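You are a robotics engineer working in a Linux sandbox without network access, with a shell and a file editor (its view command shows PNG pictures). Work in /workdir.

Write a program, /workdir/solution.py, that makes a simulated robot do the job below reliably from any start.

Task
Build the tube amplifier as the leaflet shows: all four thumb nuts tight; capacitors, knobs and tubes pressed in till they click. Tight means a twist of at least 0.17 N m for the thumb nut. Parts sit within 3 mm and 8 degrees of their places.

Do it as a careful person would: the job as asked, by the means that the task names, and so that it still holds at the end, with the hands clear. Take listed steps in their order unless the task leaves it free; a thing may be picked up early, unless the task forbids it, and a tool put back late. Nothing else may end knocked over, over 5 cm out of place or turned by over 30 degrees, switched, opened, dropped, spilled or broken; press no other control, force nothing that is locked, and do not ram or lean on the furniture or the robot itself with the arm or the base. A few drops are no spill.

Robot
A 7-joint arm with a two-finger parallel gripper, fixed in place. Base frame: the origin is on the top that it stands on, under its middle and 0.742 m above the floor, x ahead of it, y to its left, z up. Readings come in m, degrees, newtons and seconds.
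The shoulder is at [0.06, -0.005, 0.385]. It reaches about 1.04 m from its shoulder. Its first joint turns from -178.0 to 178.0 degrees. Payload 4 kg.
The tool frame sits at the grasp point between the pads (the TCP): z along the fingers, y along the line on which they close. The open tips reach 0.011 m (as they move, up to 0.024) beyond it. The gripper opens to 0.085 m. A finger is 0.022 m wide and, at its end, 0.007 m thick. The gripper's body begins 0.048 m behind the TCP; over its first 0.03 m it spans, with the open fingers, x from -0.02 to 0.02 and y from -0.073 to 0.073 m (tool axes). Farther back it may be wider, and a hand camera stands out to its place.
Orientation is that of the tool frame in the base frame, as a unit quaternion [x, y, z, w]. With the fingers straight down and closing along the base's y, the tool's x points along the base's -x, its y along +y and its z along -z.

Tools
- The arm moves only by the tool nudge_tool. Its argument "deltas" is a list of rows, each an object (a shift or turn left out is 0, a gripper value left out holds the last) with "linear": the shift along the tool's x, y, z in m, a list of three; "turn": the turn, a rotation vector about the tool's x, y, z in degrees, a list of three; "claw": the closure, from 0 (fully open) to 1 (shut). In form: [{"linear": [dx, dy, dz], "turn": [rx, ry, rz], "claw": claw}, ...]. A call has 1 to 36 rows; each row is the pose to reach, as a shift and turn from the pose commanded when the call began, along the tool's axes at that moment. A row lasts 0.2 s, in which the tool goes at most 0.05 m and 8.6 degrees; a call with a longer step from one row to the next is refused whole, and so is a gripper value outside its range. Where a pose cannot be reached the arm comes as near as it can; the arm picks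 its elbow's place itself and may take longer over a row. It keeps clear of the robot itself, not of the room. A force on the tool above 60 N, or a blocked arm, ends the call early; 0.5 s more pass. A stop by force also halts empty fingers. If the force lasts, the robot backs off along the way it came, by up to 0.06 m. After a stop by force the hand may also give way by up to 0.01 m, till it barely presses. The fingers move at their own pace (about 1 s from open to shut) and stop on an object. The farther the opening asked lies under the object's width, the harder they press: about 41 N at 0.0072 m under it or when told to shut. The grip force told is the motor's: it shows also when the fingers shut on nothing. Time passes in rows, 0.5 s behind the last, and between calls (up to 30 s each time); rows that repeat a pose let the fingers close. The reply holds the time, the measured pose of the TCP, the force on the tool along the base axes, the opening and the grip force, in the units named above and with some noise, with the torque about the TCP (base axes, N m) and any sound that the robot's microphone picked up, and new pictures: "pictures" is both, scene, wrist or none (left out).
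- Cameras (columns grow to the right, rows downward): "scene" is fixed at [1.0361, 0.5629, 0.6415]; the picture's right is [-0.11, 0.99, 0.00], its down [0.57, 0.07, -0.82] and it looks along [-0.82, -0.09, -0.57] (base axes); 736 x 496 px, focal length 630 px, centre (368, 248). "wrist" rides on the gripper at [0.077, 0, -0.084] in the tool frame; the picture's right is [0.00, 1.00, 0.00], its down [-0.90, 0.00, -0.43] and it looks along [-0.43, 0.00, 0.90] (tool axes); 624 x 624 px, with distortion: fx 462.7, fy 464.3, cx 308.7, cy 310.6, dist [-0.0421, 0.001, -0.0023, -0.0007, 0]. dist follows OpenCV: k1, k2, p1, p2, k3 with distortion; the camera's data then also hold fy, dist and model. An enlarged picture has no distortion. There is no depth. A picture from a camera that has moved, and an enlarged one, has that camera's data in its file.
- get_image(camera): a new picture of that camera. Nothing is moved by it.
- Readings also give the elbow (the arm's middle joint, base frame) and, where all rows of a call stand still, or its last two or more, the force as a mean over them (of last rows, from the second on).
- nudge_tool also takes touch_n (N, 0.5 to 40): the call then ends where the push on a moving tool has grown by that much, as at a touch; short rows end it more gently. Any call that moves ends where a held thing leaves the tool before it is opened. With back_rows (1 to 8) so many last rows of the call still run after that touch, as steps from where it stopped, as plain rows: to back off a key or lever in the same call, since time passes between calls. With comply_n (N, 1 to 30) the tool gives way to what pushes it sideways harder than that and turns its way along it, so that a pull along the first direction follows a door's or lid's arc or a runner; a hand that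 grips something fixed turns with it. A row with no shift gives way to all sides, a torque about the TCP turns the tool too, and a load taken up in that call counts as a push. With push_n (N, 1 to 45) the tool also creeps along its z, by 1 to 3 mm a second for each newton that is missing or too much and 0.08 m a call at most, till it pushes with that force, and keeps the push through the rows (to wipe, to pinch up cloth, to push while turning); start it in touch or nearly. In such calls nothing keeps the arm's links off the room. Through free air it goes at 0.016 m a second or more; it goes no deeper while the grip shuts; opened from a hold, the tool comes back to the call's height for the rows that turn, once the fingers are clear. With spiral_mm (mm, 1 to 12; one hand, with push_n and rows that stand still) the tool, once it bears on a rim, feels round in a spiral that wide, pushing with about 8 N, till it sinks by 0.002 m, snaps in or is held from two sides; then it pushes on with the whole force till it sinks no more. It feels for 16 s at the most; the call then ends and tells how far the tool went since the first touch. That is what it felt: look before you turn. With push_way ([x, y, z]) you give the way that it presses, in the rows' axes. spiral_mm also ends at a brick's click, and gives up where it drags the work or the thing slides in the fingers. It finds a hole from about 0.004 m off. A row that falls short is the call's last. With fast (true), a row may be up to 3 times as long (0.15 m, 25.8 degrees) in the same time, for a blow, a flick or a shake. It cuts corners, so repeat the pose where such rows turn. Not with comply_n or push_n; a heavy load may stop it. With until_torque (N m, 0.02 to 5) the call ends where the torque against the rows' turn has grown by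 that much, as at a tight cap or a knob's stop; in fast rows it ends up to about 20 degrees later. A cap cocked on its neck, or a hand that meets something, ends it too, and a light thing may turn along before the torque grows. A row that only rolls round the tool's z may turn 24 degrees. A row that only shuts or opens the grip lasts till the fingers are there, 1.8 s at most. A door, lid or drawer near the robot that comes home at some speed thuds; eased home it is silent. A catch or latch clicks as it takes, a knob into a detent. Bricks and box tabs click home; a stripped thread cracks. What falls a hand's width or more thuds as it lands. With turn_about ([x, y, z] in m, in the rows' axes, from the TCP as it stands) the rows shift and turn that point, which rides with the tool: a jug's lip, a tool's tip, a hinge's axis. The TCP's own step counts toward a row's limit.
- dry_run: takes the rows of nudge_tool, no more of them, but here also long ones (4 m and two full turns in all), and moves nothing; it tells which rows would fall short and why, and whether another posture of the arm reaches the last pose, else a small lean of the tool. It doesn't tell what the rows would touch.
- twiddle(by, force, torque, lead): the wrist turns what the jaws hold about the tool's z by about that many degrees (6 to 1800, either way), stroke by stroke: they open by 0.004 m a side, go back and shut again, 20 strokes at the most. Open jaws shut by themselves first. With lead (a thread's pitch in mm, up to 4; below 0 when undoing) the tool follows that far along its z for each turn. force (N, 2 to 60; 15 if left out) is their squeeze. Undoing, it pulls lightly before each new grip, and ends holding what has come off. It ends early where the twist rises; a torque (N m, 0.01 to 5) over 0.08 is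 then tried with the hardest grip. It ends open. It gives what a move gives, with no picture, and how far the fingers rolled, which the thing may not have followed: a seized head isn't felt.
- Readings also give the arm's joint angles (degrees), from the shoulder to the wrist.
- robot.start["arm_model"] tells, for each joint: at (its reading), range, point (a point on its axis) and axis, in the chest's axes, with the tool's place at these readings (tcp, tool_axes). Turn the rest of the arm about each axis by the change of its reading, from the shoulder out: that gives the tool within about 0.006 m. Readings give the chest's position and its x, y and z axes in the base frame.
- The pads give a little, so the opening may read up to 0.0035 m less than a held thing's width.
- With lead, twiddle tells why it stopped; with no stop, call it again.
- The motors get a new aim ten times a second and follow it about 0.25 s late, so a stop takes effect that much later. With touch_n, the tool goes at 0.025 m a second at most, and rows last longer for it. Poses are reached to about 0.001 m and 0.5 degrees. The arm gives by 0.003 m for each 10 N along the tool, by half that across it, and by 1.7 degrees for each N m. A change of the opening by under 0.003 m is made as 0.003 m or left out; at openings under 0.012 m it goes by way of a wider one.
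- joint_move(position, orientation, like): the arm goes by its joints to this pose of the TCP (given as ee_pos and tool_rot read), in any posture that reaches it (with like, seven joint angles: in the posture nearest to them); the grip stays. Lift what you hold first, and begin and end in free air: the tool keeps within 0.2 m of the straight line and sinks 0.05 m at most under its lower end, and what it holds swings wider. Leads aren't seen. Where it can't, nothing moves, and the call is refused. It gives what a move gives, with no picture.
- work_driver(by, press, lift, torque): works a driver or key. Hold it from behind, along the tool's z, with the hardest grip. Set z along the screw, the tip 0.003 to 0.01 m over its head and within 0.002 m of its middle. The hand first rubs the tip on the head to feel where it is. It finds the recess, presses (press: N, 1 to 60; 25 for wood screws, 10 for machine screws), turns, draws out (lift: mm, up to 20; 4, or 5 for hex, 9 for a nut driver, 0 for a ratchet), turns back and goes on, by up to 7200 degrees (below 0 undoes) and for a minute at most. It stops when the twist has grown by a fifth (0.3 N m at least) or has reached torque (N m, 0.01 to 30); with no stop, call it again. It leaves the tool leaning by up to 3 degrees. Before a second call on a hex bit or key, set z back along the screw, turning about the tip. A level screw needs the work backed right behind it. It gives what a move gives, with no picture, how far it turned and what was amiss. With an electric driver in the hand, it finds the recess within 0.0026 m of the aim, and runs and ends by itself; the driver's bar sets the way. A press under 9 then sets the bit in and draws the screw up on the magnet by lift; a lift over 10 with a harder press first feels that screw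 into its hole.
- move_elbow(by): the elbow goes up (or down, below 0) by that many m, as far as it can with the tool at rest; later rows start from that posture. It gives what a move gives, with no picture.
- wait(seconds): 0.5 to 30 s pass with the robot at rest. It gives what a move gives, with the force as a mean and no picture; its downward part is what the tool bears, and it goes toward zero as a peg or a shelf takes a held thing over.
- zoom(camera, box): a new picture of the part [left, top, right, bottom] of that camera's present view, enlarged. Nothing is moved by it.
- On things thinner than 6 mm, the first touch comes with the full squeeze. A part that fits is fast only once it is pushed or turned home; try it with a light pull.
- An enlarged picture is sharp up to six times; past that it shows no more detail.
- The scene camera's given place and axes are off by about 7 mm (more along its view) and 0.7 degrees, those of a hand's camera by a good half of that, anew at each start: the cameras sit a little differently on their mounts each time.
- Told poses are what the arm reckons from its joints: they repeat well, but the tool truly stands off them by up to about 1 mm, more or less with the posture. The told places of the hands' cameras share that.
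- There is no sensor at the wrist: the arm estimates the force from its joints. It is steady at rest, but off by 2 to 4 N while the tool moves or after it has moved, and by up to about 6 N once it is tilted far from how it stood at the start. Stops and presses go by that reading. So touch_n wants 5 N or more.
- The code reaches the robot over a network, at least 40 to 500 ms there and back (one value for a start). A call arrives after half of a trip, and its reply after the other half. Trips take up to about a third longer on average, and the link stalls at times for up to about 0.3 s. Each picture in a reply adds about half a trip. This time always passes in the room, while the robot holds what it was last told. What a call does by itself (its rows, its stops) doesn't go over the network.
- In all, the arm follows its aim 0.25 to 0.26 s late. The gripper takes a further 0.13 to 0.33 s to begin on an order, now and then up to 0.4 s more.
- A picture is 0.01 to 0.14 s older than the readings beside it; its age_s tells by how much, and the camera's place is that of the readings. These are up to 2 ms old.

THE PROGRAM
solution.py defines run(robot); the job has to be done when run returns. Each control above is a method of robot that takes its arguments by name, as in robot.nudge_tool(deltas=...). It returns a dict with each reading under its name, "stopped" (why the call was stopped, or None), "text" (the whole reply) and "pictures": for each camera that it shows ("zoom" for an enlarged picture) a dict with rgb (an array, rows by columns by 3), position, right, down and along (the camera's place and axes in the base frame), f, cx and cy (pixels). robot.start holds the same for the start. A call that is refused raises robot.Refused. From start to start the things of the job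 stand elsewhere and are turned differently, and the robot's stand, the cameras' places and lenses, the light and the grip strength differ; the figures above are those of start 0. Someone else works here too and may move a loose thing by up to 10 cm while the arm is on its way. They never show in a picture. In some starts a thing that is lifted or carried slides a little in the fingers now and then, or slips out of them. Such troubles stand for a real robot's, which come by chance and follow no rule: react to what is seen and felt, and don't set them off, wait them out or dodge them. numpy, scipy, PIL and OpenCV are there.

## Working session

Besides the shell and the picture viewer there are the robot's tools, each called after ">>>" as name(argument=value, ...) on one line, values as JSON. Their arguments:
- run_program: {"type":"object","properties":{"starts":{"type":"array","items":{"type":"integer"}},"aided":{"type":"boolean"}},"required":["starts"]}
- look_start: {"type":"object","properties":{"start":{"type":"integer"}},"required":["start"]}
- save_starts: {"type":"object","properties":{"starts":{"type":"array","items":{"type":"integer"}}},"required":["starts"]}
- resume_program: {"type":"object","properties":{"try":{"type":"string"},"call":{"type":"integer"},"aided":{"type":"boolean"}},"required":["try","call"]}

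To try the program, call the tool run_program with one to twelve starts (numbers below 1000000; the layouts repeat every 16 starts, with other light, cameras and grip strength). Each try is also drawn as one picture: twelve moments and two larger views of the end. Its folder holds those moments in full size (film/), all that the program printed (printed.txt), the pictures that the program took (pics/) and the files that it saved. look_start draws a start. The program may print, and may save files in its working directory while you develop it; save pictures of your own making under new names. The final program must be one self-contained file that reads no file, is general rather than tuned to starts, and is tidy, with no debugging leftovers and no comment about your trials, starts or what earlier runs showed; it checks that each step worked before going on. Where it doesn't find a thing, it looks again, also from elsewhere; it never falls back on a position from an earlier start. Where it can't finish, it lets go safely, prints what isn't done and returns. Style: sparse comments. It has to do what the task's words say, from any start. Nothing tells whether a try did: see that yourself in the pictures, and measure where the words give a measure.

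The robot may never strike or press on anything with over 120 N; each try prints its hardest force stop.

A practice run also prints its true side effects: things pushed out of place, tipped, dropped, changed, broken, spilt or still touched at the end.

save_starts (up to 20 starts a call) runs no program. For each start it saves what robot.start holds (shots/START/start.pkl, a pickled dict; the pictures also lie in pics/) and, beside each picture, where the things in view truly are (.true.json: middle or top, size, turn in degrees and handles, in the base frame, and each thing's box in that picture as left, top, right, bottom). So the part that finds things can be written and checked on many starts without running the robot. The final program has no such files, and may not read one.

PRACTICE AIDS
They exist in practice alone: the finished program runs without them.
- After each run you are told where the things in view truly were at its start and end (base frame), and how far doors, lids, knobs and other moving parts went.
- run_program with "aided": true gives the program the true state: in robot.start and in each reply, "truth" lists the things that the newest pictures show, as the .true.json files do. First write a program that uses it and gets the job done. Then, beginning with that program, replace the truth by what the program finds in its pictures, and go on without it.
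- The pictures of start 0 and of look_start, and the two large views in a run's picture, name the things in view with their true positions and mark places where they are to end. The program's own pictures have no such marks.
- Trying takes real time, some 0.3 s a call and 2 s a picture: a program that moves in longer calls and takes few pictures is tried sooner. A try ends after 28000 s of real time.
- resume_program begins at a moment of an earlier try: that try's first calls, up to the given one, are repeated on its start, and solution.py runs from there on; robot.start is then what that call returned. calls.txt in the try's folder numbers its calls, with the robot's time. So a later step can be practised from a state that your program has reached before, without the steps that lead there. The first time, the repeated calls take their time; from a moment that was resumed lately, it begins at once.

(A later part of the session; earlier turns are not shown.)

```bash
cd /workdir; cat src/17_things.py src/20_vision.py src/25_finding.py src/27_parts.py
```

```text
# ---------------------------------------------------------------- the things

STUDS = [(-88, 46), (88, 46), (88, -46), (-88, -46)]
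SOCKETS = [(55, 16), (-55, 16)]
RINGS = [(21, 43), (-21, 43)]
SHAFTS = [(45, -36), (0, -36), (-45, -36)]
PEGS = [(x, -75) for x in (-335, -285, -235, -185)]
HOLES = [(185, 115), (255, 115)]
TABLE_TOP = -9.0

STAND = [block(15, 45, 210, 340, 67, 101), post(-45, 160, 38, 100, 900), post(0, 0, 118, -10, 70),
         post(60, 0, 50, 100, 440)]
TABLE = block(0, -50, 1800, 1400, -60, TABLE_TOP)
OVER_TABLE = block(0, -37, 1200, 795, -20, 300)
MAT = Shape("mat", [block(0, 0, 840, 320, -40, 0)], tops=[border(0, 0, 840, 320, 0, 8)])
LEAFLET = Solid(pose([0, 166, TABLE_TOP], rot(-31 * X)) @ pose([0, 5, 152]), [211, 5, 155])
HOLDER = block(220, 115, 120, 40, -5, 13)
PILLAR = block(-530, 230, 160, 160, -10, 2000)
SCREENS = [LEAFLET, block(0, 270, 424, 200, -20, -7), PILLAR]
FITTINGS = [*SCREENS, block(0, 320, 360, 70, -9, 190), HOLDER, *[post(x, y, 2.5, 0, 12) for x, y in PEGS]]

PLINTH = Shape("plinth", [block(0, 0, 240, 150, 0, 24), *[post(x, y, 3, 24, 74) for x, y in STUDS]],
               brinks=[border(0, 0, 239.4, 149.4, 23)])
BOARD = Shape("circuit board",
              [block(0, 0, 200, 115, 0, 2),
               *[post(x, y, 14.5, 2, 36) for x, y in SOCKETS], *[post(x, y, 11.8, 2, 7.2) for x, y in RINGS],
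               *[block(x, y, 16, 16, 2, 19) for x, y in SHAFTS], *[post(x, y, 4, 19, 46) for x, y in SHAFTS],
               block(0, 2.5, 26, 30, 2, 25)],
              tops=[*[rim(x, y, r, 36) for x, y in SOCKETS for r in (14.5, 10)],
                    *[rim(x, y, r, 7.4) for x, y in RINGS for r in (11.85, 9.4)]],
              brinks=[border(0, 0, 200, 115, 2), *[rim(x, y, 3.75, 2.3, -1) for x, y in STUDS]])
PLATE = Shape("cover plate", [block(0, 0, 200, 115, 0, 3), block(0, 16, 46, 46, 3, 37)],
              brinks=[border(0, 0, 200, 115, 3), *[rim(x, y, r, 3, -1) for r, spots in
                                                   ((3.7, STUDS), (6, SHAFTS), (16, SOCKETS)) for x, y in spots]])

SPACER = Round("spacer", [(0, -14, 0), (3.6, -14, 1), (6.5, -14, 1), (6.5, 14, 1), (3.6, 14, 1), (0, 14, 0)],
               [post(0, 0, 6.5, -14, 14)])
CAPACITOR = Round("capacitor", [(0, -11, 0), (8, -11, 0), (9, -10, 0), (9, 9.8, 0), (8.5, 10.6, 0), (7, 11, 1),
                                (0, 11, 0)], [post(0, 0, 9, -11, 11)])
NUT = Round("thumb nut", [(0, -6, 0), (3.3, -6, 1), (11.4, -6, 0), (12.1, -5, 0), (12.1, 5, 0), (11.4, 6, 1),
                          (3.3, 6, 1), (0, 6, 0)], [post(0, 0, 12.3, -6, 6)])
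KNOB = Round("knob", [(0, -8.5, 0), (10.4, -8.5, 1), (11.3, -7.5, 0), (11.3, 7.5, 0), (10.5, 8.5, 1), (0, 8.5, 0)],
             [post(0, 0, 11.4, -8.5, 8.5)])
TUBE = Round("tube", [(0, -35, 0), (9, -34, 0), (9, -25.2, 0), (14, -25.2, 1), (14, -10.9, 1), (12.5, -10.7, 0),
                      (12.5, 24, 0), (10.8, 29.6, 0), (6.3, 33.9, 0), (0, 35.4, 0)],
             [post(0, 0, 9.5, -35, -25), post(0, 0, 14, -25, -11), post(0, 0, 11, 25, 35), post(0, 0, 12.5, -11, 25)],
             core=-18)
COUNTS = {CAPACITOR: 2, NUT: 4, KNOB: 3, TUBE: 2, SPACER: 4}

STUD = Round("stud", [(0, -11.6, 0), (3, -11.6, 1), (3, -1.5, 0), (2, 0, 1), (0, 0, 0)], [post(0, 0, 3, -11.6, 0)])
SHAFT = Round("shaft", [(0, -11, 0), (3, -11, 0), (3, -1, 0), (2, 0, 1), (0, 0, 0)], [post(0, 0, 3, -11, 0)])
RING = Shape("ring", [post(0, 0, 11.8, -5, 0)], tops=[rim(0, 0, 11.85, 0), rim(0, 0, 9.4, 0)])
SOCKET = Shape("socket", [post(0, 0, 14.5, -4, 0)], tops=[rim(0, 0, 14.5, 0), rim(0, 0, 10, 0)])

# A part goes to each spot of the plinth, at the height home, over a mark whose top is at the height top.
# It slides on till it is at most slack short of home; the hand may lean by up to steepest.
Step = collections.namedtuple("Step", "shape spots home mark top slack steepest")
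STEPS = [Step(BOARD, [(0, 0)], 31, STUD, 74, 2, 35),
         Step(CAPACITOR, RINGS, 45, RING, 38.4, 2.8, 45),
         Step(SPACER, STUDS, 47.4, STUD, 74, 2, 45),
         Step(PLATE, [(0, 0)], 61.6, STUD, 74, 2, 35),
         Step(NUT, STUDS, 70.6, STUD, 74, 7.8, 0),
         Step(KNOB, SHAFTS, 75, SHAFT, 77, 3.5, 35),
         Step(TUBE, SOCKETS, 92, SOCKET, 67, 6, 60)]


# ---------------------------------------------------------------- seeing

class View:
    """One picture. mount corrects the place and the lens that its camera is told to have."""

    def __init__(self, picture, mount):
        self.rgb = np.asarray(picture["rgb"], np.uint8)
        self.focal = np.array([picture["f"], picture.get("fy", picture["f"])], float)
        self.centre = np.array([picture["cx"], picture["cy"]]) - 0.5
        axes = Rotation.from_matrix(np.array([picture[key] for key in ("right", "down", "along")]).T)
        self.told = pose(1000 * np.array(picture["position"]), axes.as_matrix())
        self.clear = np.ones(self.rgb.shape[:2], np.uint8)
        self.blurred = {}
        self.remount(mount)

    def remount(self, mount):
        self.pose = self.told @ mount
        self.eye, self.back = self.pose[:3, 3], inverse(self.pose)

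    def pixels(self, local):
        return local[..., :2] / np.maximum(local[..., 2:], 1) * self.focal + self.centre

    def project(self, points):
        return self.pixels(apply(self.back, points))

    def on_plane(self, pixels, height):
        flat = (np.asarray(pixels, float) - self.centre) / self.focal
        ray = flat @ self.pose[:3, :2].T + self.pose[:3, 2]
        return self.eye + ray * (height - self.eye[2]) / ray[..., 2:]

    def scale(self, point):
        """Pixels per mm at that point."""
        return self.focal[0] / max((point - self.eye) @ self.pose[:3, 2], 1)

    def soft(self, sigma):
        if sigma not in self.blurred:
            self.blurred[sigma] = cv2.GaussianBlur(self.rgb.astype(np.float32), (0, 0), sigma)
        return self.blurred[sigma]

    def shows(self, pixels):
        return sample(self.clear, pixels, cv2.INTER_NEAREST, cv2.BORDER_CONSTANT) > 0

    def cover(self, corners):
        """Marks what lies behind a convex body as not seen."""
        corners = corners[(corners - self.eye) @ self.pose[:3, 2] > 0]
        if len(corners):
            hull = cv2.convexHull(np.clip(self.project(corners), -3e4, 3e4).astype(np.int32))
            cv2.fillConvexPoly(self.clear, hull, 0)

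    def without(self, solids):
        view = copy.copy(self)
        view.clear = self.clear.copy()
        for solid in solids:
            view.cover(solid.skin(solid.half[0] / 2))
        view.clear = cv2.erode(view.clear, np.ones((5, 5)))
        return view


def sample(image, pixels, how=cv2.INTER_LINEAR, border=cv2.BORDER_REPLICATE):
    flat = np.asarray(pixels, np.float32).reshape(-1, 2)
    padded = np.zeros((len(flat) // 256 + 1, 256, 2), np.float32)
    padded.reshape(-1, 2)[:len(flat)] = np.clip(flat, -3e4, 3e4)
    values = cv2.remap(image, padded, None, how, borderMode=border)
    return values.reshape(-1, *image.shape[2:])[:len(flat)].reshape(np.shape(pixels)[:-1] + image.shape[2:])


def edge_offsets(view, pixels, normals, reach):
    """How far along each normal the clearest edge within reach lies, in pixels, and its contrast."""
    sigma = 0.7 if reach < 12 else 1.5
    steps = np.linspace(-1.2, 1.2, 49) * reach
    along = normals[:, ::-1] * [1, -1]
    spots = pixels[:, None] + steps[:, None] * normals[:, None]
    profile = sum(sample(view.soft(sigma), spots + k * sigma * along[:, None]) for k in (-2, 0, 2)) / 3
    step = steps[1] - steps[0]
    slope = norm(ndimage.gaussian_filter1d(profile, max(0.6 / step, 0.7), axis=1, order=1, mode="nearest")) / step
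    inner = slope[:, 1:-1]
    peaks = np.where((inner >= slope[:, :-2]) & (inner > slope[:, 2:]), inner, 0)
    best = np.argmax(np.sqrt(peaks) * np.exp(-0.7 * (steps[1:-1] / reach) ** 2), axis=1)
    rows = np.arange(len(best))
    before, top, after = slope[rows, best], slope[rows, best + 1], slope[rows, best + 2]
    between = np.clip(0.5 * (before - after) / np.minimum(before - 2 * top + after, -1e-6), -0.5, 0.5)
    return steps[best + 1] + between * step, peaks[rows, best]


def seen_outline(view, shape, T, others=()):
    """The points of the shape's outline, with their tangents, that the view shows if it stands at T."""
    points, tangents = shape.outline(apply(inverse(T), view.eye))
    world = apply(T, points)
    keep = view.shows(view.project(world))
    keep[keep] = ~hidden(world[keep], view.eye, placed(shape.opaque, T) + list(others))
    return points[keep], tangents[keep]


def fit_edges(sights, spread, reaches):
    """Finds the numbers x that lay outlines on the pictures' edges.

    A sight is (view, points, tangents, locate), where locate(x) takes the points to the camera's frame.
    spread is how far x may be from zero, reaches how far to look for an edge (mm) in each round.
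    Returns x and the share of the points that lie on an edge.
    """
    spread = np.maximum(spread, 1e-4)
    x = np.zeros(len(spread))
    sights = [sight for sight in sights if len(sight[1])]
    if not sights:
        return x, 0.0
    for reach in reaches:
        slopes, misses, contrasts, widths = [], [], [], []
        for view, points, tangents, locate in sights:
            local = apply(locate(x), points)
            pixels = view.pixels(local)
            normals = unit(view.pixels(apply(locate(x), points + 0.1 * tangents)) - pixels)[:, ::-1] * [1, -1]
            width = max(reach * view.focal[0] / np.median(local[:, 2]), 2.0)
            miss, contrast = edge_offsets(view, pixels, normals, width)
            moved = [view.pixels(apply(locate(x + 0.01 * e), points)) for e in np.eye(len(x))]
            slopes.append(np.sum((moved - pixels) * normals, axis=-1).T / 0.01)
            misses.append(miss)
            contrasts.append(contrast)
            widths.append(np.full(len(miss), width))
        J, miss, contrast, width = map(np.concatenate, (slopes, misses, contrasts, widths))
        trust = contrast ** 2 / (contrast ** 2 + 9) / (0.5 * width) ** 2
        change = 0 * x
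        for tight in (1, 0.6, 0.4, 0.25, 0.2, 0.2):
            weight = trust / (1 + ((miss - J @ change) / (tight * width)) ** 2) ** 2
            change = np.linalg.solve(J.T * weight @ J + np.diag(spread ** -2), J.T @ (weight * miss) - x / spread ** 2)
        x = x + change
    return x, np.mean((np.abs(miss - J @ change) < 0.4 * width) & (contrast > 1.5))


def nudged(T, x, axes=np.eye(3)):
    """T shifted by x[:3] and turned about its own origin by x[3:], both along the given axes."""
    return pose(T[:3, 3] + axes @ x[:3], rot(axes @ x[3:6]) @ T[:3, :3])


def fit_pose(views, shape, T, spread, reaches, others=(), axes=np.eye(3)):
    """Refines the pose of a shape; returns it with the share of its outline that was found."""
    sights = [(view, *seen_outline(view, shape, T, others),
               lambda x, back=view.back: back @ nudged(T, x, axes)) for view in views]
    x, share = fit_edges(sights, spread, reaches)
    return nudged(T, x, axes), share


def search_pose(views, shape, T, spread, starts, others, axes=np.eye(3)):
    """The best fit from T or, where that is poor, from T nudged by each of the starts; and how good it is."""
    fits = []
    for start in [np.zeros(6), *starts]:
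        fit, _ = fit_pose(views, shape, nudged(T, np.asarray(start), axes), spread, [2.5, 1.5], others, axes)
        fit, rough = fit_pose(views, shape, fit, spread, [1.5], others, axes)
        fit, fine = fit_pose(views, shape, fit, spread, [1, 0.7, 0.4], others, axes)
        fits.append((fit, (rough + fine) / 2))
        if rough + fine > 1.68:
            break
    return max(fits, key=lambda one: one[1] - 0.01 * norm(apply(one[0], shape.skin) - apply(T, shape.skin)).mean())


# ---------------------------------------------------------------- finding

def tones(rgb):
    """Redness, blueness and lightness, as logarithms."""
    red, green, blue = np.moveaxis(np.log(np.asarray(rgb, np.float32) + 8), -1, 0)
    return red - green, blue - green, (red + green + blue) / 3


def blue_sheet(view):
    """The larger blue patches, each filled out to its convex hull."""
    red, blue, _ = tones(view.soft(1.5))
    mask = ((red < -0.2) & (blue - red > 0.15)) * view.clear
    filled = np.zeros(mask.shape, np.float32)
    for contour in cv2.findContours(cv2.morphologyEx(mask, cv2.MORPH_OPEN, np.ones((3, 3))),
                                    cv2.RETR_EXTERNAL, cv2.CHAIN_APPROX_SIMPLE)[0]:
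        if cv2.contourArea(contour) > 400:
            cv2.fillConvexPoly(filled, cv2.convexHull(contour), 1)
    return filled


class Palette:
    """Judges colours against those of the mat and the table, so that the light does not matter."""

    def __init__(self, views, mat):
        colours = []
        for points in (grid(400, 150, 10), grid(400, 60, 10) + [0, -240, TABLE_TOP]):
            spots = [view.project(apply(mat, points)) for view in views]
            seen = [sample(view.rgb, pixels[view.shows(pixels)]) for view, pixels in zip(views, spots)]
            colours.append(np.transpose(tones(np.concatenate(seen))))
        coolness = colours[0] @ [-1, 1, 0]
        self.mat, self.table = np.median(colours[0][coolness > 0.15], axis=0), np.median(colours[1], axis=0)

    def likeness(self, shape, rgb):
        """How well colours suit that thing, from 0 to 1."""
        red, blue, light = tones(rgb)
        (mat_red, mat_blue, mat_light), (wood_red, wood_blue, wood_light) = self.mat, self.table
        cool = (blue - red - wood_blue + wood_red) / (mat_blue - mat_red - wood_blue + wood_red)
        margins = {
            BOARD: lambda: (mat_blue - blue - 0.25, mat_red - red + 0.15),
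            PLINTH: lambda: (0.2 - cool, red - wood_red - 0.03, wood_light - light - 0.35),
            PLATE: lambda: (cool - 0.17, 0.8 - cool, red - mat_red - 0.12, wood_red - red + 0.05),
            CAPACITOR: lambda: (blue - mat_blue - 0.27, cool - 1.25),
            SPACER: lambda: (wood_blue - blue - 0.45, 0.5 * (wood_blue - blue) - red + wood_red),
            NUT: lambda: (mat_light - light - 0.55, cool + 0.4, 1.15 - cool),
            KNOB: lambda: (2 * (cool - 0.13), 0.75 - cool, light - mat_light - 0.25),
            TUBE: lambda: (red - wood_red + 0.08, wood_light - light - 0.7, red - wood_red + 0.2 * (blue - wood_blue) + 0.05),
        }[shape]()
        return np.clip(0.5 + 5 * np.min(margins, axis=0), 0, 1).astype(np.float32)


def grid(half_x, half_y, step):
    x, y = np.meshgrid(*(np.arange(-(half // step), half // step + 1) * step for half in (half_x, half_y)))
    return np.stack([x, y, 0 * x], -1)


def find_rectangle(views, test, size, frame, half, within=()):
    """The level rectangle near the frame that is best filled by test(view): its pose and the share filled."""
    step = size[1] / 45
    points = apply(frame, grid(half, half, step))
    seen = np.array([view.shows(view.project(points)) for view in views])
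    votes = np.array([sample(test(view), view.project(points)) for view in views])
    mask = (votes * seen).sum(0) > 0.55 * seen.sum(0)
    for solid in within:
        mask &= solid.distance(points) < 0
    layers = np.dstack([mask, ~mask & seen.any(0)]).astype(np.float32)
    middle = len(mask) // 2
    inner = np.round(np.array(size) / step / 2 - 0.5).astype(int) * 2 + 1
    found = []
    for angle in range(-90, 90, 2):
        level = cv2.warpAffine(layers, cv2.getRotationMatrix2D((middle, middle), angle, 1), mask.shape)
        inside, whole = (cv2.boxFilter(level, -1, tuple(box.tolist()), normalize=False, borderType=cv2.BORDER_CONSTANT)
                         for box in (inner, inner + 10))
        score = inside @ [1, -1] + (whole - inside) @ [-1, 0.3]
        row, column = np.unravel_index(score.argmax(), score.shape)
        found.append((score.max(), angle, column - middle, row - middle, inside[row, column, 0] / inner.prod()))
    _, angle, x, y, share = max(found)
    return frame @ turned(angle * Z) @ pose([x * step, y * step, 0]), share


def tilt_rectangle(views, test, size, T):
    """The pose near T, at any height and tilt, at which a rectangle best bounds what test(view) marks."""
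    edge, _, out = border(0, 0, *size, 0, 12)
    masks = [cv2.GaussianBlur(test(view), (0, 0), 3) for view in views]
    draw = np.random.default_rng(0).multivariate_normal
    middle, spread = np.zeros(6), np.diag([20, 20, 30, 18, 18, 15]) ** 2
    for reach in np.geomspace(20, 4, 14):
        x = draw(middle, spread, 1500)
        turns = np.swapaxes(rot(x[:, 3:]) @ T[:3, :3], 1, 2)
        inner, outer = (T[:3, 3] + x[:, None, :3] + (edge + way * out) @ turns for way in (-reach, reach))
        scores = sum((sample(mask, view.project(inner)) - sample(mask, view.project(outer)))
                     * view.shows(view.project(outer)) for view, mask in zip(views, masks))
        best = x[np.argsort(-scores.sum(1))[:120]]
        middle, spread = best.mean(0), 1.5 * np.cov(best.T)
    return nudged(T, middle)


class Patch:
    """A square of a view round a point, with its edges' directions as doubled angles."""

    def __init__(self, view, point, half, density):
        self.view, self.half = view, half
        self.pitch, self.middle = view.scale(point) / density, view.project(point)
        pixels = self.middle + self.pitch * grid(half, half, 1)[..., :2]
        self.rgb = sample(view.soft(max(round(self.pitch) / 2, 0.7)), pixels)
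        logs = np.log(self.rgb + 12)
        field = np.sum((cv2.Scharr(logs, -1, 1, 0) + 1j * cv2.Scharr(logs, -1, 0, 1)) ** 2, axis=-1) / 32 ** 2
        field /= np.abs(field) + 0.5 * ndimage.maximum_filter(np.abs(field), 5) + 0.025 ** 2
        self.field = (1.5 * field * ndimage.minimum_filter(view.shows(pixels), 3)).astype(np.complex64)

    def cells(self, points):
        return (self.view.project(points) - self.middle) / self.pitch + self.half

    def trace(self, T, points, tangents):
        """The cells of an outline, and the factors that make matching edges count as 1."""
        start, end = self.cells(apply(T, points)), self.cells(apply(T, points + 0.1 * tangents))
        return start, (-(unit(end - start) @ [1, -1j]) ** 2).astype(np.complex64)


def likely_axes(shape):
    tilts, step = ((0, 62, 77, 92, 107), 7) if shape is TUBE else ((0, 17, 30, 42, 58, 74, 90), 12)
    return np.array([rot(side * Z) @ rot(tilt * Y) @ Z for tilt in tilts
                     for side in np.linspace(0, 360, int(360 / step * np.sin(np.radians(tilt))) + 1, endpoint=False)])


def guess_poses(views, palette, shape, point, radius, levels):
    """Poses on one of the levels, with the part's core near the point, that suit the views; the best first."""
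    density = 0.75 if shape is TUBE else 1.0
    axes = likely_axes(shape)
    spots = grid(radius, radius, 1 / density).reshape(-1, 3)
    spots = spots[norm(spots) <= radius] + point * [1, 1, 0] + np.multiply.outer(levels, Z)[:, None]
    offsets = shape.depth(axes)[:, None] * Z - shape.core * axes * [1, 1, 0]
    scores = np.zeros((len(axes), *spots.shape[:2]))
    margin = int(1.2 * density * np.hypot(shape.radius, shape.half - shape.core)) + 2
    half = int(density * (radius + 20))
    for view in views:
        patch = Patch(view, point, half + margin, density)
        windows = np.lib.stride_tricks.sliding_window_view(patch.field, (2 * half + 1,) * 2)
        colour = cv2.GaussianBlur(palette.likeness(shape, patch.rgb), (0, 0), 3)[margin:-margin, margin:-margin]
        for score, axis, offset in zip(scores, axes, offsets):
            T = pose(spots.mean((0, 1)) + offset, rot(swing(Z, axis)))
            cells, factors = patch.trace(T, *shape.outline(apply(inverse(T), view.eye), 2 / density))
            column, row = np.clip(cells - patch.cells(apply(T, shape.core * Z)) + margin + 0.5, 0, 2 * margin).astype(int).T
            match = np.tensordot(factors, windows[row, column], 1).real / len(cells) + 0.2 * colour
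            score += sample(match, patch.cells(spots + offset + shape.core * axis) - margin, border=cv2.BORDER_CONSTANT)
    scores = scores.reshape(len(axes), -1)
    order = np.argsort(-scores.max(1))
    return pose(spots.reshape(-1, 3)[scores.argmax(1)] + offsets, rot(swing(Z, axes)))[order]


def agreement(views, palette, shape, T, others=()):
    """How well edges and colour bear out a part at T, from 0 to about 1."""
    edges, colours, whole = [], [], 0
    for view in views:
        whole += len(shape.outline(apply(inverse(T), view.eye))[0])
        patch = Patch(view, T[:3, 3], int(4 * max(shape.half, shape.radius)), min(view.scale(T[:3, 3]), 2))
        cells, factors = patch.trace(T, *seen_outline(view, shape, T, others))
        edges += list((factors * (sample(np.dstack([patch.field.real, patch.field.imag]), cells) @ [1, 1j])).real)
        inside = np.concatenate([rim(0, 0, 0.8 * shape.radius, shape.core + z)[0] for z in (-3, 3)])
        colours.append(palette.likeness(shape, sample(patch.rgb, patch.cells(apply(T, inside)))).mean())
    return np.sum(edges) / max(len(edges) + 10, 0.75 * whole) * min(0.3 + (4 if shape is TUBE else 2) * np.mean(colours), 1)


def match_part(views, palette, shape, point, radius, levels, others=()):
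    """The best pose of a part near the point, after how well it agrees with the views."""
    tried, found = [], []
    for T in guess_poses(views, palette, shape, point, radius, levels)[:30]:
        slants = [angle_between(T[:3, 2], axis) for axis in tried]
        if len(tried) < 4 and all(20 < slant < (181 if shape is TUBE else 160) for slant in slants) or T[2, 2] == 1:
            tried.append(T[:3, 2])
            upright = T[2, 2] == 1
            for reaches in ([2, 1.5], [1, 0.8]):
                T, _ = fit_pose(views, shape, T, [2, 2, 1, *[0 if upright else 5] * 3], reaches, others)
            found.append((agreement(views, palette, shape, T, others) + 0.03 * upright, T))
    return max(found, key=lambda one: one[0])
```

```bash
cd /workdir; cat src/30_bench.py src/33_spot.py src/45_survey.py
```

```text
# ---------------------------------------------------------------- moving and looking

class Thing:
    def __init__(self, shape, T):
        self.shape, self.T = shape, T
        self.fitted, self.failed, self.rest = shape is PLINTH, [], None

    @property
    def solids(self):
        return placed(self.shape.solids, self.T)


class Bench:
    """What is known of the workbench, and the arm's ways over it."""

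    def __init__(self, robot):
        self.robot, self.arm = robot, Arm(robot)
        self.held, self.grip = None, None
        self.forget()

    def forget(self):
        self.mount, self.mat, self.palette = None, None, None
        self.things = []
        self.unknown = [block(0, 0, 3000, 3000, -100, 90)]

    def obstacles(self, *without):
        solids = STAND + ([] if self.mat is None else placed([TABLE, *MAT.solids, *FITTINGS], self.mat))
        return solids + [solid for thing in self.things if thing not in (self.held, *without) for solid in thing.solids]

    def loose(self, shape):
        return [thing for thing in self.things if thing.shape is shape and not thing.fitted]

    def missing(self, shape):
        return COUNTS[shape] - sum(thing.shape is shape for thing in self.things)

    def on_plinth(self, thing):
        plinth = self.things[0].solids[0]
        return plinth.distance(apply(thing.T, thing.shape.skin) * [1, 1, 0] + plinth.T[2, 3] * Z).min() < 0

    def built(self):
        return [thing for thing in self.things if thing.fitted]

    def ground(self, points):
        """The height of the highest flat top under each point."""
        slabs = placed([*MAT.solids, HOLDER], self.mat) + [
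            thing.solids[0] for thing in self.things if thing is not self.held and not isinstance(thing.shape, Round)]
        heights = np.full(np.shape(points)[:-1], self.mat[2, 3] + TABLE_TOP)
        for slab in slabs:
            over = slab.distance(points * [1, 1, 0] + slab.T[2, 3] * Z) < 0
            heights = np.where(over, np.maximum(heights, slab.T[2, 3] + slab.half[2]), heights)
        return heights

    def levels(self, point, radius):
        return np.unique(self.ground(point + grid(radius, radius, 8)).round(2))

    def body(self, gap=None):
        """The hand and what it holds, as spheres."""
        spheres = hand_spheres(self.arm.gap if gap is None else gap)
        if self.held:
            spheres = np.concatenate([spheres, as_spheres(apply(self.grip, self.held.shape.skin))])
        return spheres

    def routes(self, goal, gap):
        """Ways to goal, as the poses to rise to and to sink from, whose first and last legs are free."""
        arm, solids = self.arm, self.obstacles() + self.unknown
        for outward, height in itertools.product((0, 70), (120, 170, 230, 320, 420)):
            stops = []
            for T, body in ((arm.aim, self.body()), (goal, self.body(gap))):
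                out = (T[:3, 3] - arm.shoulder) * [1, 1, 0]
                top = shifted(T, max(height - T[2, 3], 0) * Z + outward * np.sign(520 - norm(out)) * unit(out))
                room = clearance(np.array([T, *arm.line(T, top, 10)]), body, solids, 15)
                if room.min() >= room[0] - 1:
                    stops.append(top)
            if len(stops) == 2:
                yield stops

    def travel(self, goal, gap=None, beyond=None):
        """Goes to goal through free air, into a posture from which the arm can go on to beyond."""
        arm, solids = self.arm, self.obstacles() + self.unknown
        if norm((arm.aim - arm.pose)[:3, 3]) > 2.5:
            arm.aim = arm.pose
        beyond = goal if beyond is None else beyond
        body, ideal = np.concatenate([self.body(), self.body(gap)]), arm.posture(beyond)

        def path(*stops):
            return np.concatenate([arm.line(a, b, 12, 4) for a, b in zip(stops, stops[1:])])

        def usable(q):
            return np.all((q > np.minimum(JOINT_SPAN[0], q[0] - 3)) & (q < np.maximum(JOINT_SPAN[1], q[0] + 3)))

        for rise, sink in self.routes(goal, gap):
            if clearance(path(rise, sink), body, solids, 15).min() >= 15:
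                q = arm.track(arm.joints, path(arm.aim, rise, sink, goal, beyond))
                if usable(q) and strain(q[-1]) < min(strain(ideal) + 1, 100):
                    self.foreseen = q[-1]  #D
                    return self.glide([rise, sink, goal], gap)
        for rise, sink in self.routes(goal, gap):
            up, down = arm.track(arm.joints, path(arm.aim, rise)), arm.track(ideal, path(beyond, goal, sink))
            if usable(up) and usable(down) and (postures := self.joint_way(up[-1], down[-1], body, solids)):
                print('  JOINTS', len(postures), ideal.round(), end=' ')  #D
                self.glide([rise])
                with contextlib.suppress(self.robot.Refused):
                    for q in postures:
                        if arm.by_joints(sink if q is postures[-1] else arm.links(q)[0], q):
                            raise Trouble("the arm was stopped on its way")
                    return self.glide([sink, sink, goal], gap)
                print('REFUSED')  #D
        R.note('noway', goal=goal, gap=gap, beyond=beyond); save(self, f'noway{R.n}')  #D
        raise Trouble("there is no free way")

    def joint_way(self, start, goal, body, solids):
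        """Postures by which the joints get from start to goal, if need be with the upper arm raised midway."""
        for lift in (0, 15, 30, 45):
            stops = [start, *[(start + goal) / 2 - lift * np.eye(7)[1]] * (lift > 0), goal]
            legs = list(zip(stops, stops[1:]))
            swept = np.array([self.arm.links(q)[0] for a, b in legs for q in np.linspace(a, b, 40)])
            if stops[1][1] > JOINT_SPAN[0, 1] and clearance(swept, body, solids, 35).min() >= 35:
                return [q for a, b in legs for q in np.linspace(a, b, int(np.abs(b - a)[:6].max() / 80) + 2)[1:]]
        return []

    def glide(self, stops, gap=None):
        """Runs straight from stop to stop; the fingers move between the first two."""
        arm, poses, gaps = self.arm, [], []
        for k, (a, b) in enumerate(zip([arm.aim, *stops], stops)):
            leg = [] if np.allclose(a, b) else [a] * bool(poses) + list(arm.line(a, b))
            if k == 1 and gap is not None and abs(gap - arm.gap) > 2:
                leg += [b] * int(3 + abs(gap - arm.gap) / 17 - len(leg))
            poses += leg
            gaps += [gap if k else None] * len(leg)
        stopped = arm.follow(poses, gaps)
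        if stopped:
            raise Trouble(f"the arm stopped on its way ({stopped})")

    def viewpoints(self, point, distance, wanted, wide, without):
        """Tool poses from which the camera sees the point from about the wanted side, the best first."""
        arm, wanted = self.arm, unit(wanted)
        leans = [0 * X] + [lean * rot(side * Z) @ X for lean in (10, 20, 32, 45) for side in range(0, 360, 45)]
        sides = rot(swing(Z, wanted)) @ rot(leans)
        slants = [(0, 0), (6, 0)] if wide else list(itertools.product((-3, 9, 20), (-16, 0, 16)))
        rays = rot([[up, across, 0] for up, across in slants])
        rolls = rot(np.arange(0, 360, 20)[:, None] * Z) @ DOWN
        cameras = sides[:, None, None] @ rolls[:, None] @ np.swapaxes(rays, 1, 2)
        eyes = point + distance * sides[:, None, None, :, 2]
        cameras = pose(eyes, cameras).reshape(-1, 4, 4)
        poses = cameras @ inverse(LENS)
        q = arm.posture(poses)
        cost = (angle_between(cameras[:, :3, 3] - point, wanted) / 6 + norm(q - arm.joints) / 80 + 1.5 * strain(q)
                + angle_between(poses[:, :3, 2], -Z) / 60)
        poses = poses[np.argsort(cost)[:np.sum(cost < 100)]]
        solids = self.obstacles() + self.unknown
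        screens = [solid for solid in self.obstacles(*without) if solid.distance(point) > 1]
        for first in range(0, len(poses), 40):
            some = poses[first:first + 40]
            free = clearance(some, self.body(None if self.held else OPEN), solids) > 18
            yield from some[free & ~hidden(point, (some @ LENS)[:, :3, 3], screens)]

    def picture(self, point=None, half=None):
        """A picture from the hand's camera: all that it sees, or half mm round a point."""
        size = np.array(self.robot.start["pictures"]["wrist"]["rgb"].shape[1::-1])
        mount = np.eye(4) if self.mount is None else self.mount
        low, span = np.zeros(2), size
        if half:
            whole = View(self.robot.start["pictures"]["wrist"], mount)
            local = apply(inverse(self.arm.pose @ LENS @ mount), point)
            span = np.clip(2 * half * whole.focal[0] / local[2], size / 6, size)
            low = np.clip(whole.pixels(local) - span / 2, 0, size - span)
        box = np.round(np.r_[low, low + span]).astype(int).tolist()
        view = View(self.robot.zoom(camera="wrist", box=box)["pictures"]["zoom"], mount)
        view.tool = view.told @ inverse(LENS)
        view.blinds = placed(hand_blinds(self.arm.gap), view.tool)
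        for solid in view.blinds:
            view.cover(solid.corners(10 if self.mount is None else 1))
        return view

    def look(self, point, distance, wanted=Z, half=None, without=()):
        for goal in itertools.islice(self.viewpoints(point, distance, wanted, half is None, without), 0, 30, 10):
            try:
                self.travel(goal, None if self.held else OPEN)
                return self.picture(point, half)
            except Trouble as trouble:  #D
                print('look', trouble)  #D
            except Trouble:
                continue
        raise Trouble("no place to look from")


SURE = {CAPACITOR: 0.5, NUT: 0.6, KNOB: 0.6, TUBE: 0.47, SPACER: 0.6}


def blobs(bench, views, shape, atop):
    """Points where the views show a patch of a part's colour, the clearest first; atop includes the big parts."""
    points = apply(bench.mat, grid(590, 375, 2) - 58 * Y)
    points[..., 2] = bench.ground(points) + min(shape.half, 12)
    votes, count = np.zeros((2, *points.shape[:2]), np.float32)
    screens = STAND[:3] + placed(SCREENS, bench.mat) + [
        solid for thing in bench.things for solid in thing.solids if solid.half[0] < 50 or not atop]
    narrow, hole, long = (2 * int(size) + 1 for size in (shape.radius / 4, 3 * (shape is CAPACITOR), 7 + shape.half / 2))
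    for view in views:
        view = view.without(screens)
        pixels = view.project(points)
        looks = [bench.palette.likeness(like, view.soft(1)) for like in ((TUBE, PLATE) if shape is TUBE else (shape,))]
        vote = sample(np.max(looks, axis=0), pixels) * view.shows(pixels)
        votes += cv2.morphologyEx(vote, cv2.MORPH_CLOSE, np.ones((hole, hole)))
        count += view.shows(pixels)
    share = np.minimum(votes / (count + 0.3), 1)
    share -= np.max([cv2.morphologyEx(share, cv2.MORPH_OPEN, np.ones(line)) for line in ((1, long), (long, 1))], axis=0)
    blobs.map = np.dstack([share, share, count == 0])  #D
    share = cv2.morphologyEx(share, cv2.MORPH_OPEN, np.ones((narrow, narrow)))
    strength = cv2.GaussianBlur(share, (0, 0), (shape.radius + shape.half) / 8)
    peaks = (strength == ndimage.maximum_filter(strength, 9)) & (strength > 0.06)
    found = list(points[peaks][np.argsort(-strength[peaks])])
    return [apply(bench.mat, [x, y, 20]) for x, y in HOLES if shape is TUBE] + found


def match_near(bench, views, shape, point, radius, without=()):
    others = [solid for solid in bench.obstacles(*without) if solid.distance(point) < 250]
    showing = [view for view in views if view.shows(view.project(point + grid(8, 8, 8))).all()
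               and not hidden(point[None] + 8 * Z, view.eye, others)[0]]
    if not showing:
        return 0.0, None
    showing.sort(key=lambda view: norm(view.eye - point))
    levels = bench.levels(point, radius + shape.half + 10)
    if shape is TUBE and placed([HOLDER], bench.mat)[0].distance(point) < 40:
        levels = np.r_[levels, bench.mat[2, 3] + 2.7]
    return match_part(showing[:3], bench.palette, shape, point, radius, levels, others)


def match_slab(bench, views, shape, point, half, without=(), tilted=False):
    """The pose of a big part whose foot is about level with the point, and the share of its outline that shows."""
    def test(view):
        return bench.palette.likeness(shape, view.soft(1.5))

    slab = shape.solids[0]
    top, size = (slab.T[2, 3] + slab.half[2]) * Z, 2 * slab.half[:2]
    others = [] if bench.unknown else bench.obstacles(*without)
    spread = [8, 8, 12 * (bench.mount is None or tilted), 5 * tilted, 5 * tilted, 3]
    screens, best = placed(SCREENS, bench.mat), (pose(point), 0.0)
    for _ in range(3 * bool(views)):
        left = [view.without(screens) for view in views]
        T, _ = find_rectangle(left, test, size, pose(point + top, bench.mat[:3, :3]), half, placed([OVER_TABLE], bench.mat))
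        T = (tilt_rectangle(left, test, size, T) if tilted else T) @ pose(-top)
        fits = [fit_pose(views, shape, T @ turned(angle * Z), spread, [7, 5, 3, 2, 1.5], others)
                for angle in (0, 180)[:1 if shape is PLINTH else 2]]
        best = max(best, *fits, key=lambda fit: fit[1])
        if best[1] > 0.6:
            break
        screens += placed([slab], T)
    return best


def close_views(bench, point, half, sides, without=(), distance=250):
    """Enlarged views of a point, from those of the sides that the camera gets to."""
    views, sides = [], list(sides)
    while sides:
        eye = (bench.arm.pose @ LENS)[:3, 3]
        side = sides.pop(int(np.argmin(angle_between(np.array(sides), eye - point))))
        with contextlib.suppress(Trouble):
            views.append(bench.look(point, distance, side, half, without))
    return views


def flanks(bench, point):
    across = np.cross(Z, unit((point - bench.arm.shoulder) * [1, 1, 0]))
    return [Z + 0.45 * across, Z - 0.45 * across]


def taken(bench, T):
    return any(solid.distance(T[:3, 3]) < 3 for thing in bench.things for solid in thing.solids)


def add_parts(bench, views, shape, atop=False):
    """Adds the parts of this kind that the views show to the known things; doubtful ones get a close look."""
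    radius, sure, doubtful = 12 - shape.core, SURE[shape], []
    for point in blobs(bench, views, shape, atop)[:bench.missing(shape) + 9]:
        if bench.missing(shape):
            score, T = match_near(bench, views, shape, point, radius)
            if score > sure and not taken(bench, T):
                print('S', shape.name, round(score, 2), where(bench, T))  #D
                bench.things.append(Thing(shape, T))
            elif score > 0.45 * sure:
                doubtful.append((score, T))
    for score, T in sorted(doubtful, key=lambda one: -one[0]):
        if bench.missing(shape) and not taken(bench, T):
            print('S?', shape.name, round(score, 2), end=' ')  #D
            close = close_views(bench, T[:3, 3], 60, flanks(bench, T[:3, 3]))
            score, T = match_near(bench, close, shape, apply(T, shape.core * Z), radius)
            if score > 0.7 * sure and not taken(bench, T):
                bench.things.append(Thing(shape, T))
            print(round(score, 2), T is not None and where(bench, T))  #D


# ---------------------------------------------------------------- surveying

def find_mat(bench):
    views = [View(bench.robot.start["pictures"]["scene"], np.eye(4))]
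    for bearing in (45, 20, 65, 0):
        spot = bench.arm.shoulder * [1, 1, 0] + rot(bearing * Z) @ X * 520
        for _ in range(3):
            views.append(bench.look(spot, 640))
            T, share = find_rectangle(views, blue_sheet, (840, 320), pose([300, 300, 4]), 900)
            if share < 0.4:
                break
            if norm(T[:3, 3] - spot) < 50 and share > 0.75:
                bench.mat = T if T[:3, 1] @ (T[:3, 3] - bench.arm.shoulder) > 0 else T @ turned(180 * Z)
                bench.palette = Palette(views[1:], bench.mat)
                return
            spot = T[:3, 3]
    raise Trouble("the mat is not to be seen")


def fit_mount(views, T, mount, reaches, fingers):
    """Refines the camera's mount and the board's pose together; with the open fingers in view, the lens too."""
    def changed(x):
        lens = np.eye(3) + np.array([[x[12], 0, x[13]], [0, x[12], x[14]], [0, 0, 0]]) / 100
        return nudged(mount, x[6:]) @ pose(rotation=lens)

    points, tangents = pad_edges(OPEN)
    sights = []
    for view in views:
        view.remount(mount)
        sights.append((view, *seen_outline(view, BOARD, T),
                       lambda x, told=view.told: inverse(told @ changed(x)) @ nudged(T, x)))
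        if fingers:
            sights.append((view, points, tangents, lambda x: inverse(LENS @ changed(x))))
    x, share = fit_edges(sights, [9, 9, 0 if fingers else 9, 0, 0, 3, 9, 9, 9, 1, 1, 1] + [0.3 * fingers] * 3, reaches)
    for view in views:
        view.remount(changed(x))
    return nudged(T, x), changed(x), share


def match_fingers(views, mount, distance=280):
    """Of the mounts that see the same at that distance, the one that lays the pads' edges best on the pictures."""
    shifts = np.array(list(itertools.product(*[np.arange(-4, 4.1, 0.4)] * 2, np.arange(-6, 6.1, 0.6))))
    zooms = np.eye(3) - shifts[:, 2, None, None] / distance * np.diag(Z)
    mounts = mount @ pose(shifts, rot(np.degrees(np.cross(shifts, Z) / distance)) @ zooms)
    points, tangents = pad_edges(OPEN)
    back = inverse(LENS @ mounts)
    start, end = (views[0].pixels(p @ np.swapaxes(back[:, :3, :3], 1, 2) + back[:, None, :3, 3])
                  for p in (points, points + tangents))
    across = unit(end - start)[..., ::-1] * [1, -1]
    steps = [norm(sample(view.soft(1), start + across) - sample(view.soft(1), start - across)) for view in views]
    return mounts[np.sqrt(steps).sum((0, 2)).argmax()]


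def refine_mount(views, T, mount):
    T, mount, _ = fit_mount(views, T, match_fingers(views, mount), [1.5, 1, 0.7], True)
    return fit_mount(views, T, mount, [0.7, 0.5], True)


def calibrate(bench, turn):
    """Finds how the hand's camera truly sits, from views of the board; returns the board's pose and the views."""
    for spot in ((-230, 40), (0, 0), (250, 0), (-100, -220), (200, -220)):
        views = [bench.look(apply(bench.mat, [*spot, 0]), 420)]
        T, share = match_slab(bench, views, BOARD, bench.mat[:3, 3], 600)
        if share > 0.7:
            break
    seen = [T[:3, 3]]
    for lean, side, distance in ((0, 0, 240), (28, -110, 300), (25, -10, 270), (20, 60, 300), (25, 180, 260)):
        views.append(bench.look(T[:3, 3], distance, bench.mat[:3, :3] @ rot((side + turn) * Z) @ rot(lean * Y) @ Z))
        T, share = match_slab(bench, views[-1:], BOARD, T[:3, 3], 240)
        if share < 0.7:
            raise Trouble("the board is not to be seen")
        seen.append(T[:3, 3])
    slopes = np.concatenate([np.c_[np.eye(3), -view.told[:3, :3]] for view in views])
    x = np.linalg.lstsq(slopes, np.concatenate(seen), rcond=None)[0]
    T, mount = pose(x[:3], T[:3, :3]), pose(x[3:])
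    for reaches in ([5, 4, 3], [2, 1.5, 1]):
        T, mount, share = fit_mount(views, T, mount, reaches, False)
    if share < 0.7:
        raise Trouble("the views of the board do not agree")
    bench.mount = mount
    return T, views


def feel_height(bench):
    """Touches a free spot with the finger tips; returns how much higher it is than it looked."""
    arm, spot = bench.arm, free_spots(bench, 1)[0]
    tool = pose(spot + tip_reach(0) * Z, rot(heading(arm.shoulder - spot) * Z) @ DOWN)
    bench.travel(shifted(tool, 35 * Z), 0)
    touched = (arm.follow(arm.line(arm.aim, shifted(tool, 7 * Z), 5), touch_n=8)
               or arm.follow(arm.line(arm.aim, shifted(tool, -10 * Z), 0.7), touch_n=6))
    rise = arm.pose[2, 3] - tool[2, 3]
    print('touch', round(rise, 1))  #D
    arm.follow(arm.line(arm.aim, shifted(tool, 45 * Z), 15))
    if not touched or abs(rise) > 7:
        raise Trouble("the bench is not where it looked to be")
    return rise


def overview(bench):
    spots = [(-270, 40), (-200, -200), (30, -250), (300, -250), (380, -30), (340, 200), (90, 110), (-90, 110), (60, -80)]
    views = []
    for x, y in spots:
        with contextlib.suppress(Trouble):
            views.append(bench.look(apply(bench.mat, [x, y, 0]), 400))
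    return views


def find_things(bench, views):
    bench.mat, _ = find_rectangle(views, blue_sheet, (840, 320), bench.mat, 520)
    bench.mat, _ = fit_pose(views, MAT, bench.mat, [9, 9, 0, 0, 0, 2], [14, 10, 6, 4, 2])
    bench.palette = Palette(views, bench.mat)
    for shape in (PLINTH, BOARD, PLATE):
        T, share = match_slab(bench, views, shape, bench.mat[:3, 3], 580)
        print('S', shape.name, round(share, 2), where(bench, T))  #D
        if share < 0.4:
            raise Trouble(f"the {shape.name} is not to be seen")
        bench.things.append(Thing(shape, T))
    for shape in COUNTS:
        add_parts(bench, views, shape)
    bench.unknown = []


def survey(bench, attempt):
    """Finds the mat, the camera's mount, the height of the bench and all things on it."""
    bench.forget()
    find_mat(bench)
    board, board_views = calibrate(bench, 25 * attempt)
    bench.mat[2, 3] = board[2, 3]
    views = overview(bench)
    for reaches in ([6, 4, 3], [2, 1.5, 1]):
        board, bench.mount, _ = fit_mount(board_views + views, board, bench.mount, reaches, False)
    board, bench.mount, _ = refine_mount(board_views + views, board, bench.mount)
    bench.mat[2, 3] = board[2, 3]
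    find_things(bench, views)
    rise = feel_height(bench) * Z
    _, bench.mount, share = refine_mount(board_views + views, shifted(board, rise), bench.mount @ pose(-rise))
    print('mount', bench.mount[:3, 3], share)  #D
    bench.mat = shifted(bench.mat, rise)
    for thing in bench.things:
        thing.T, _ = fit_pose(views, thing.shape, shifted(thing.T, rise), [2, 2, 0, 0, 0, 1], [3, 2],
                              bench.obstacles(thing))
```

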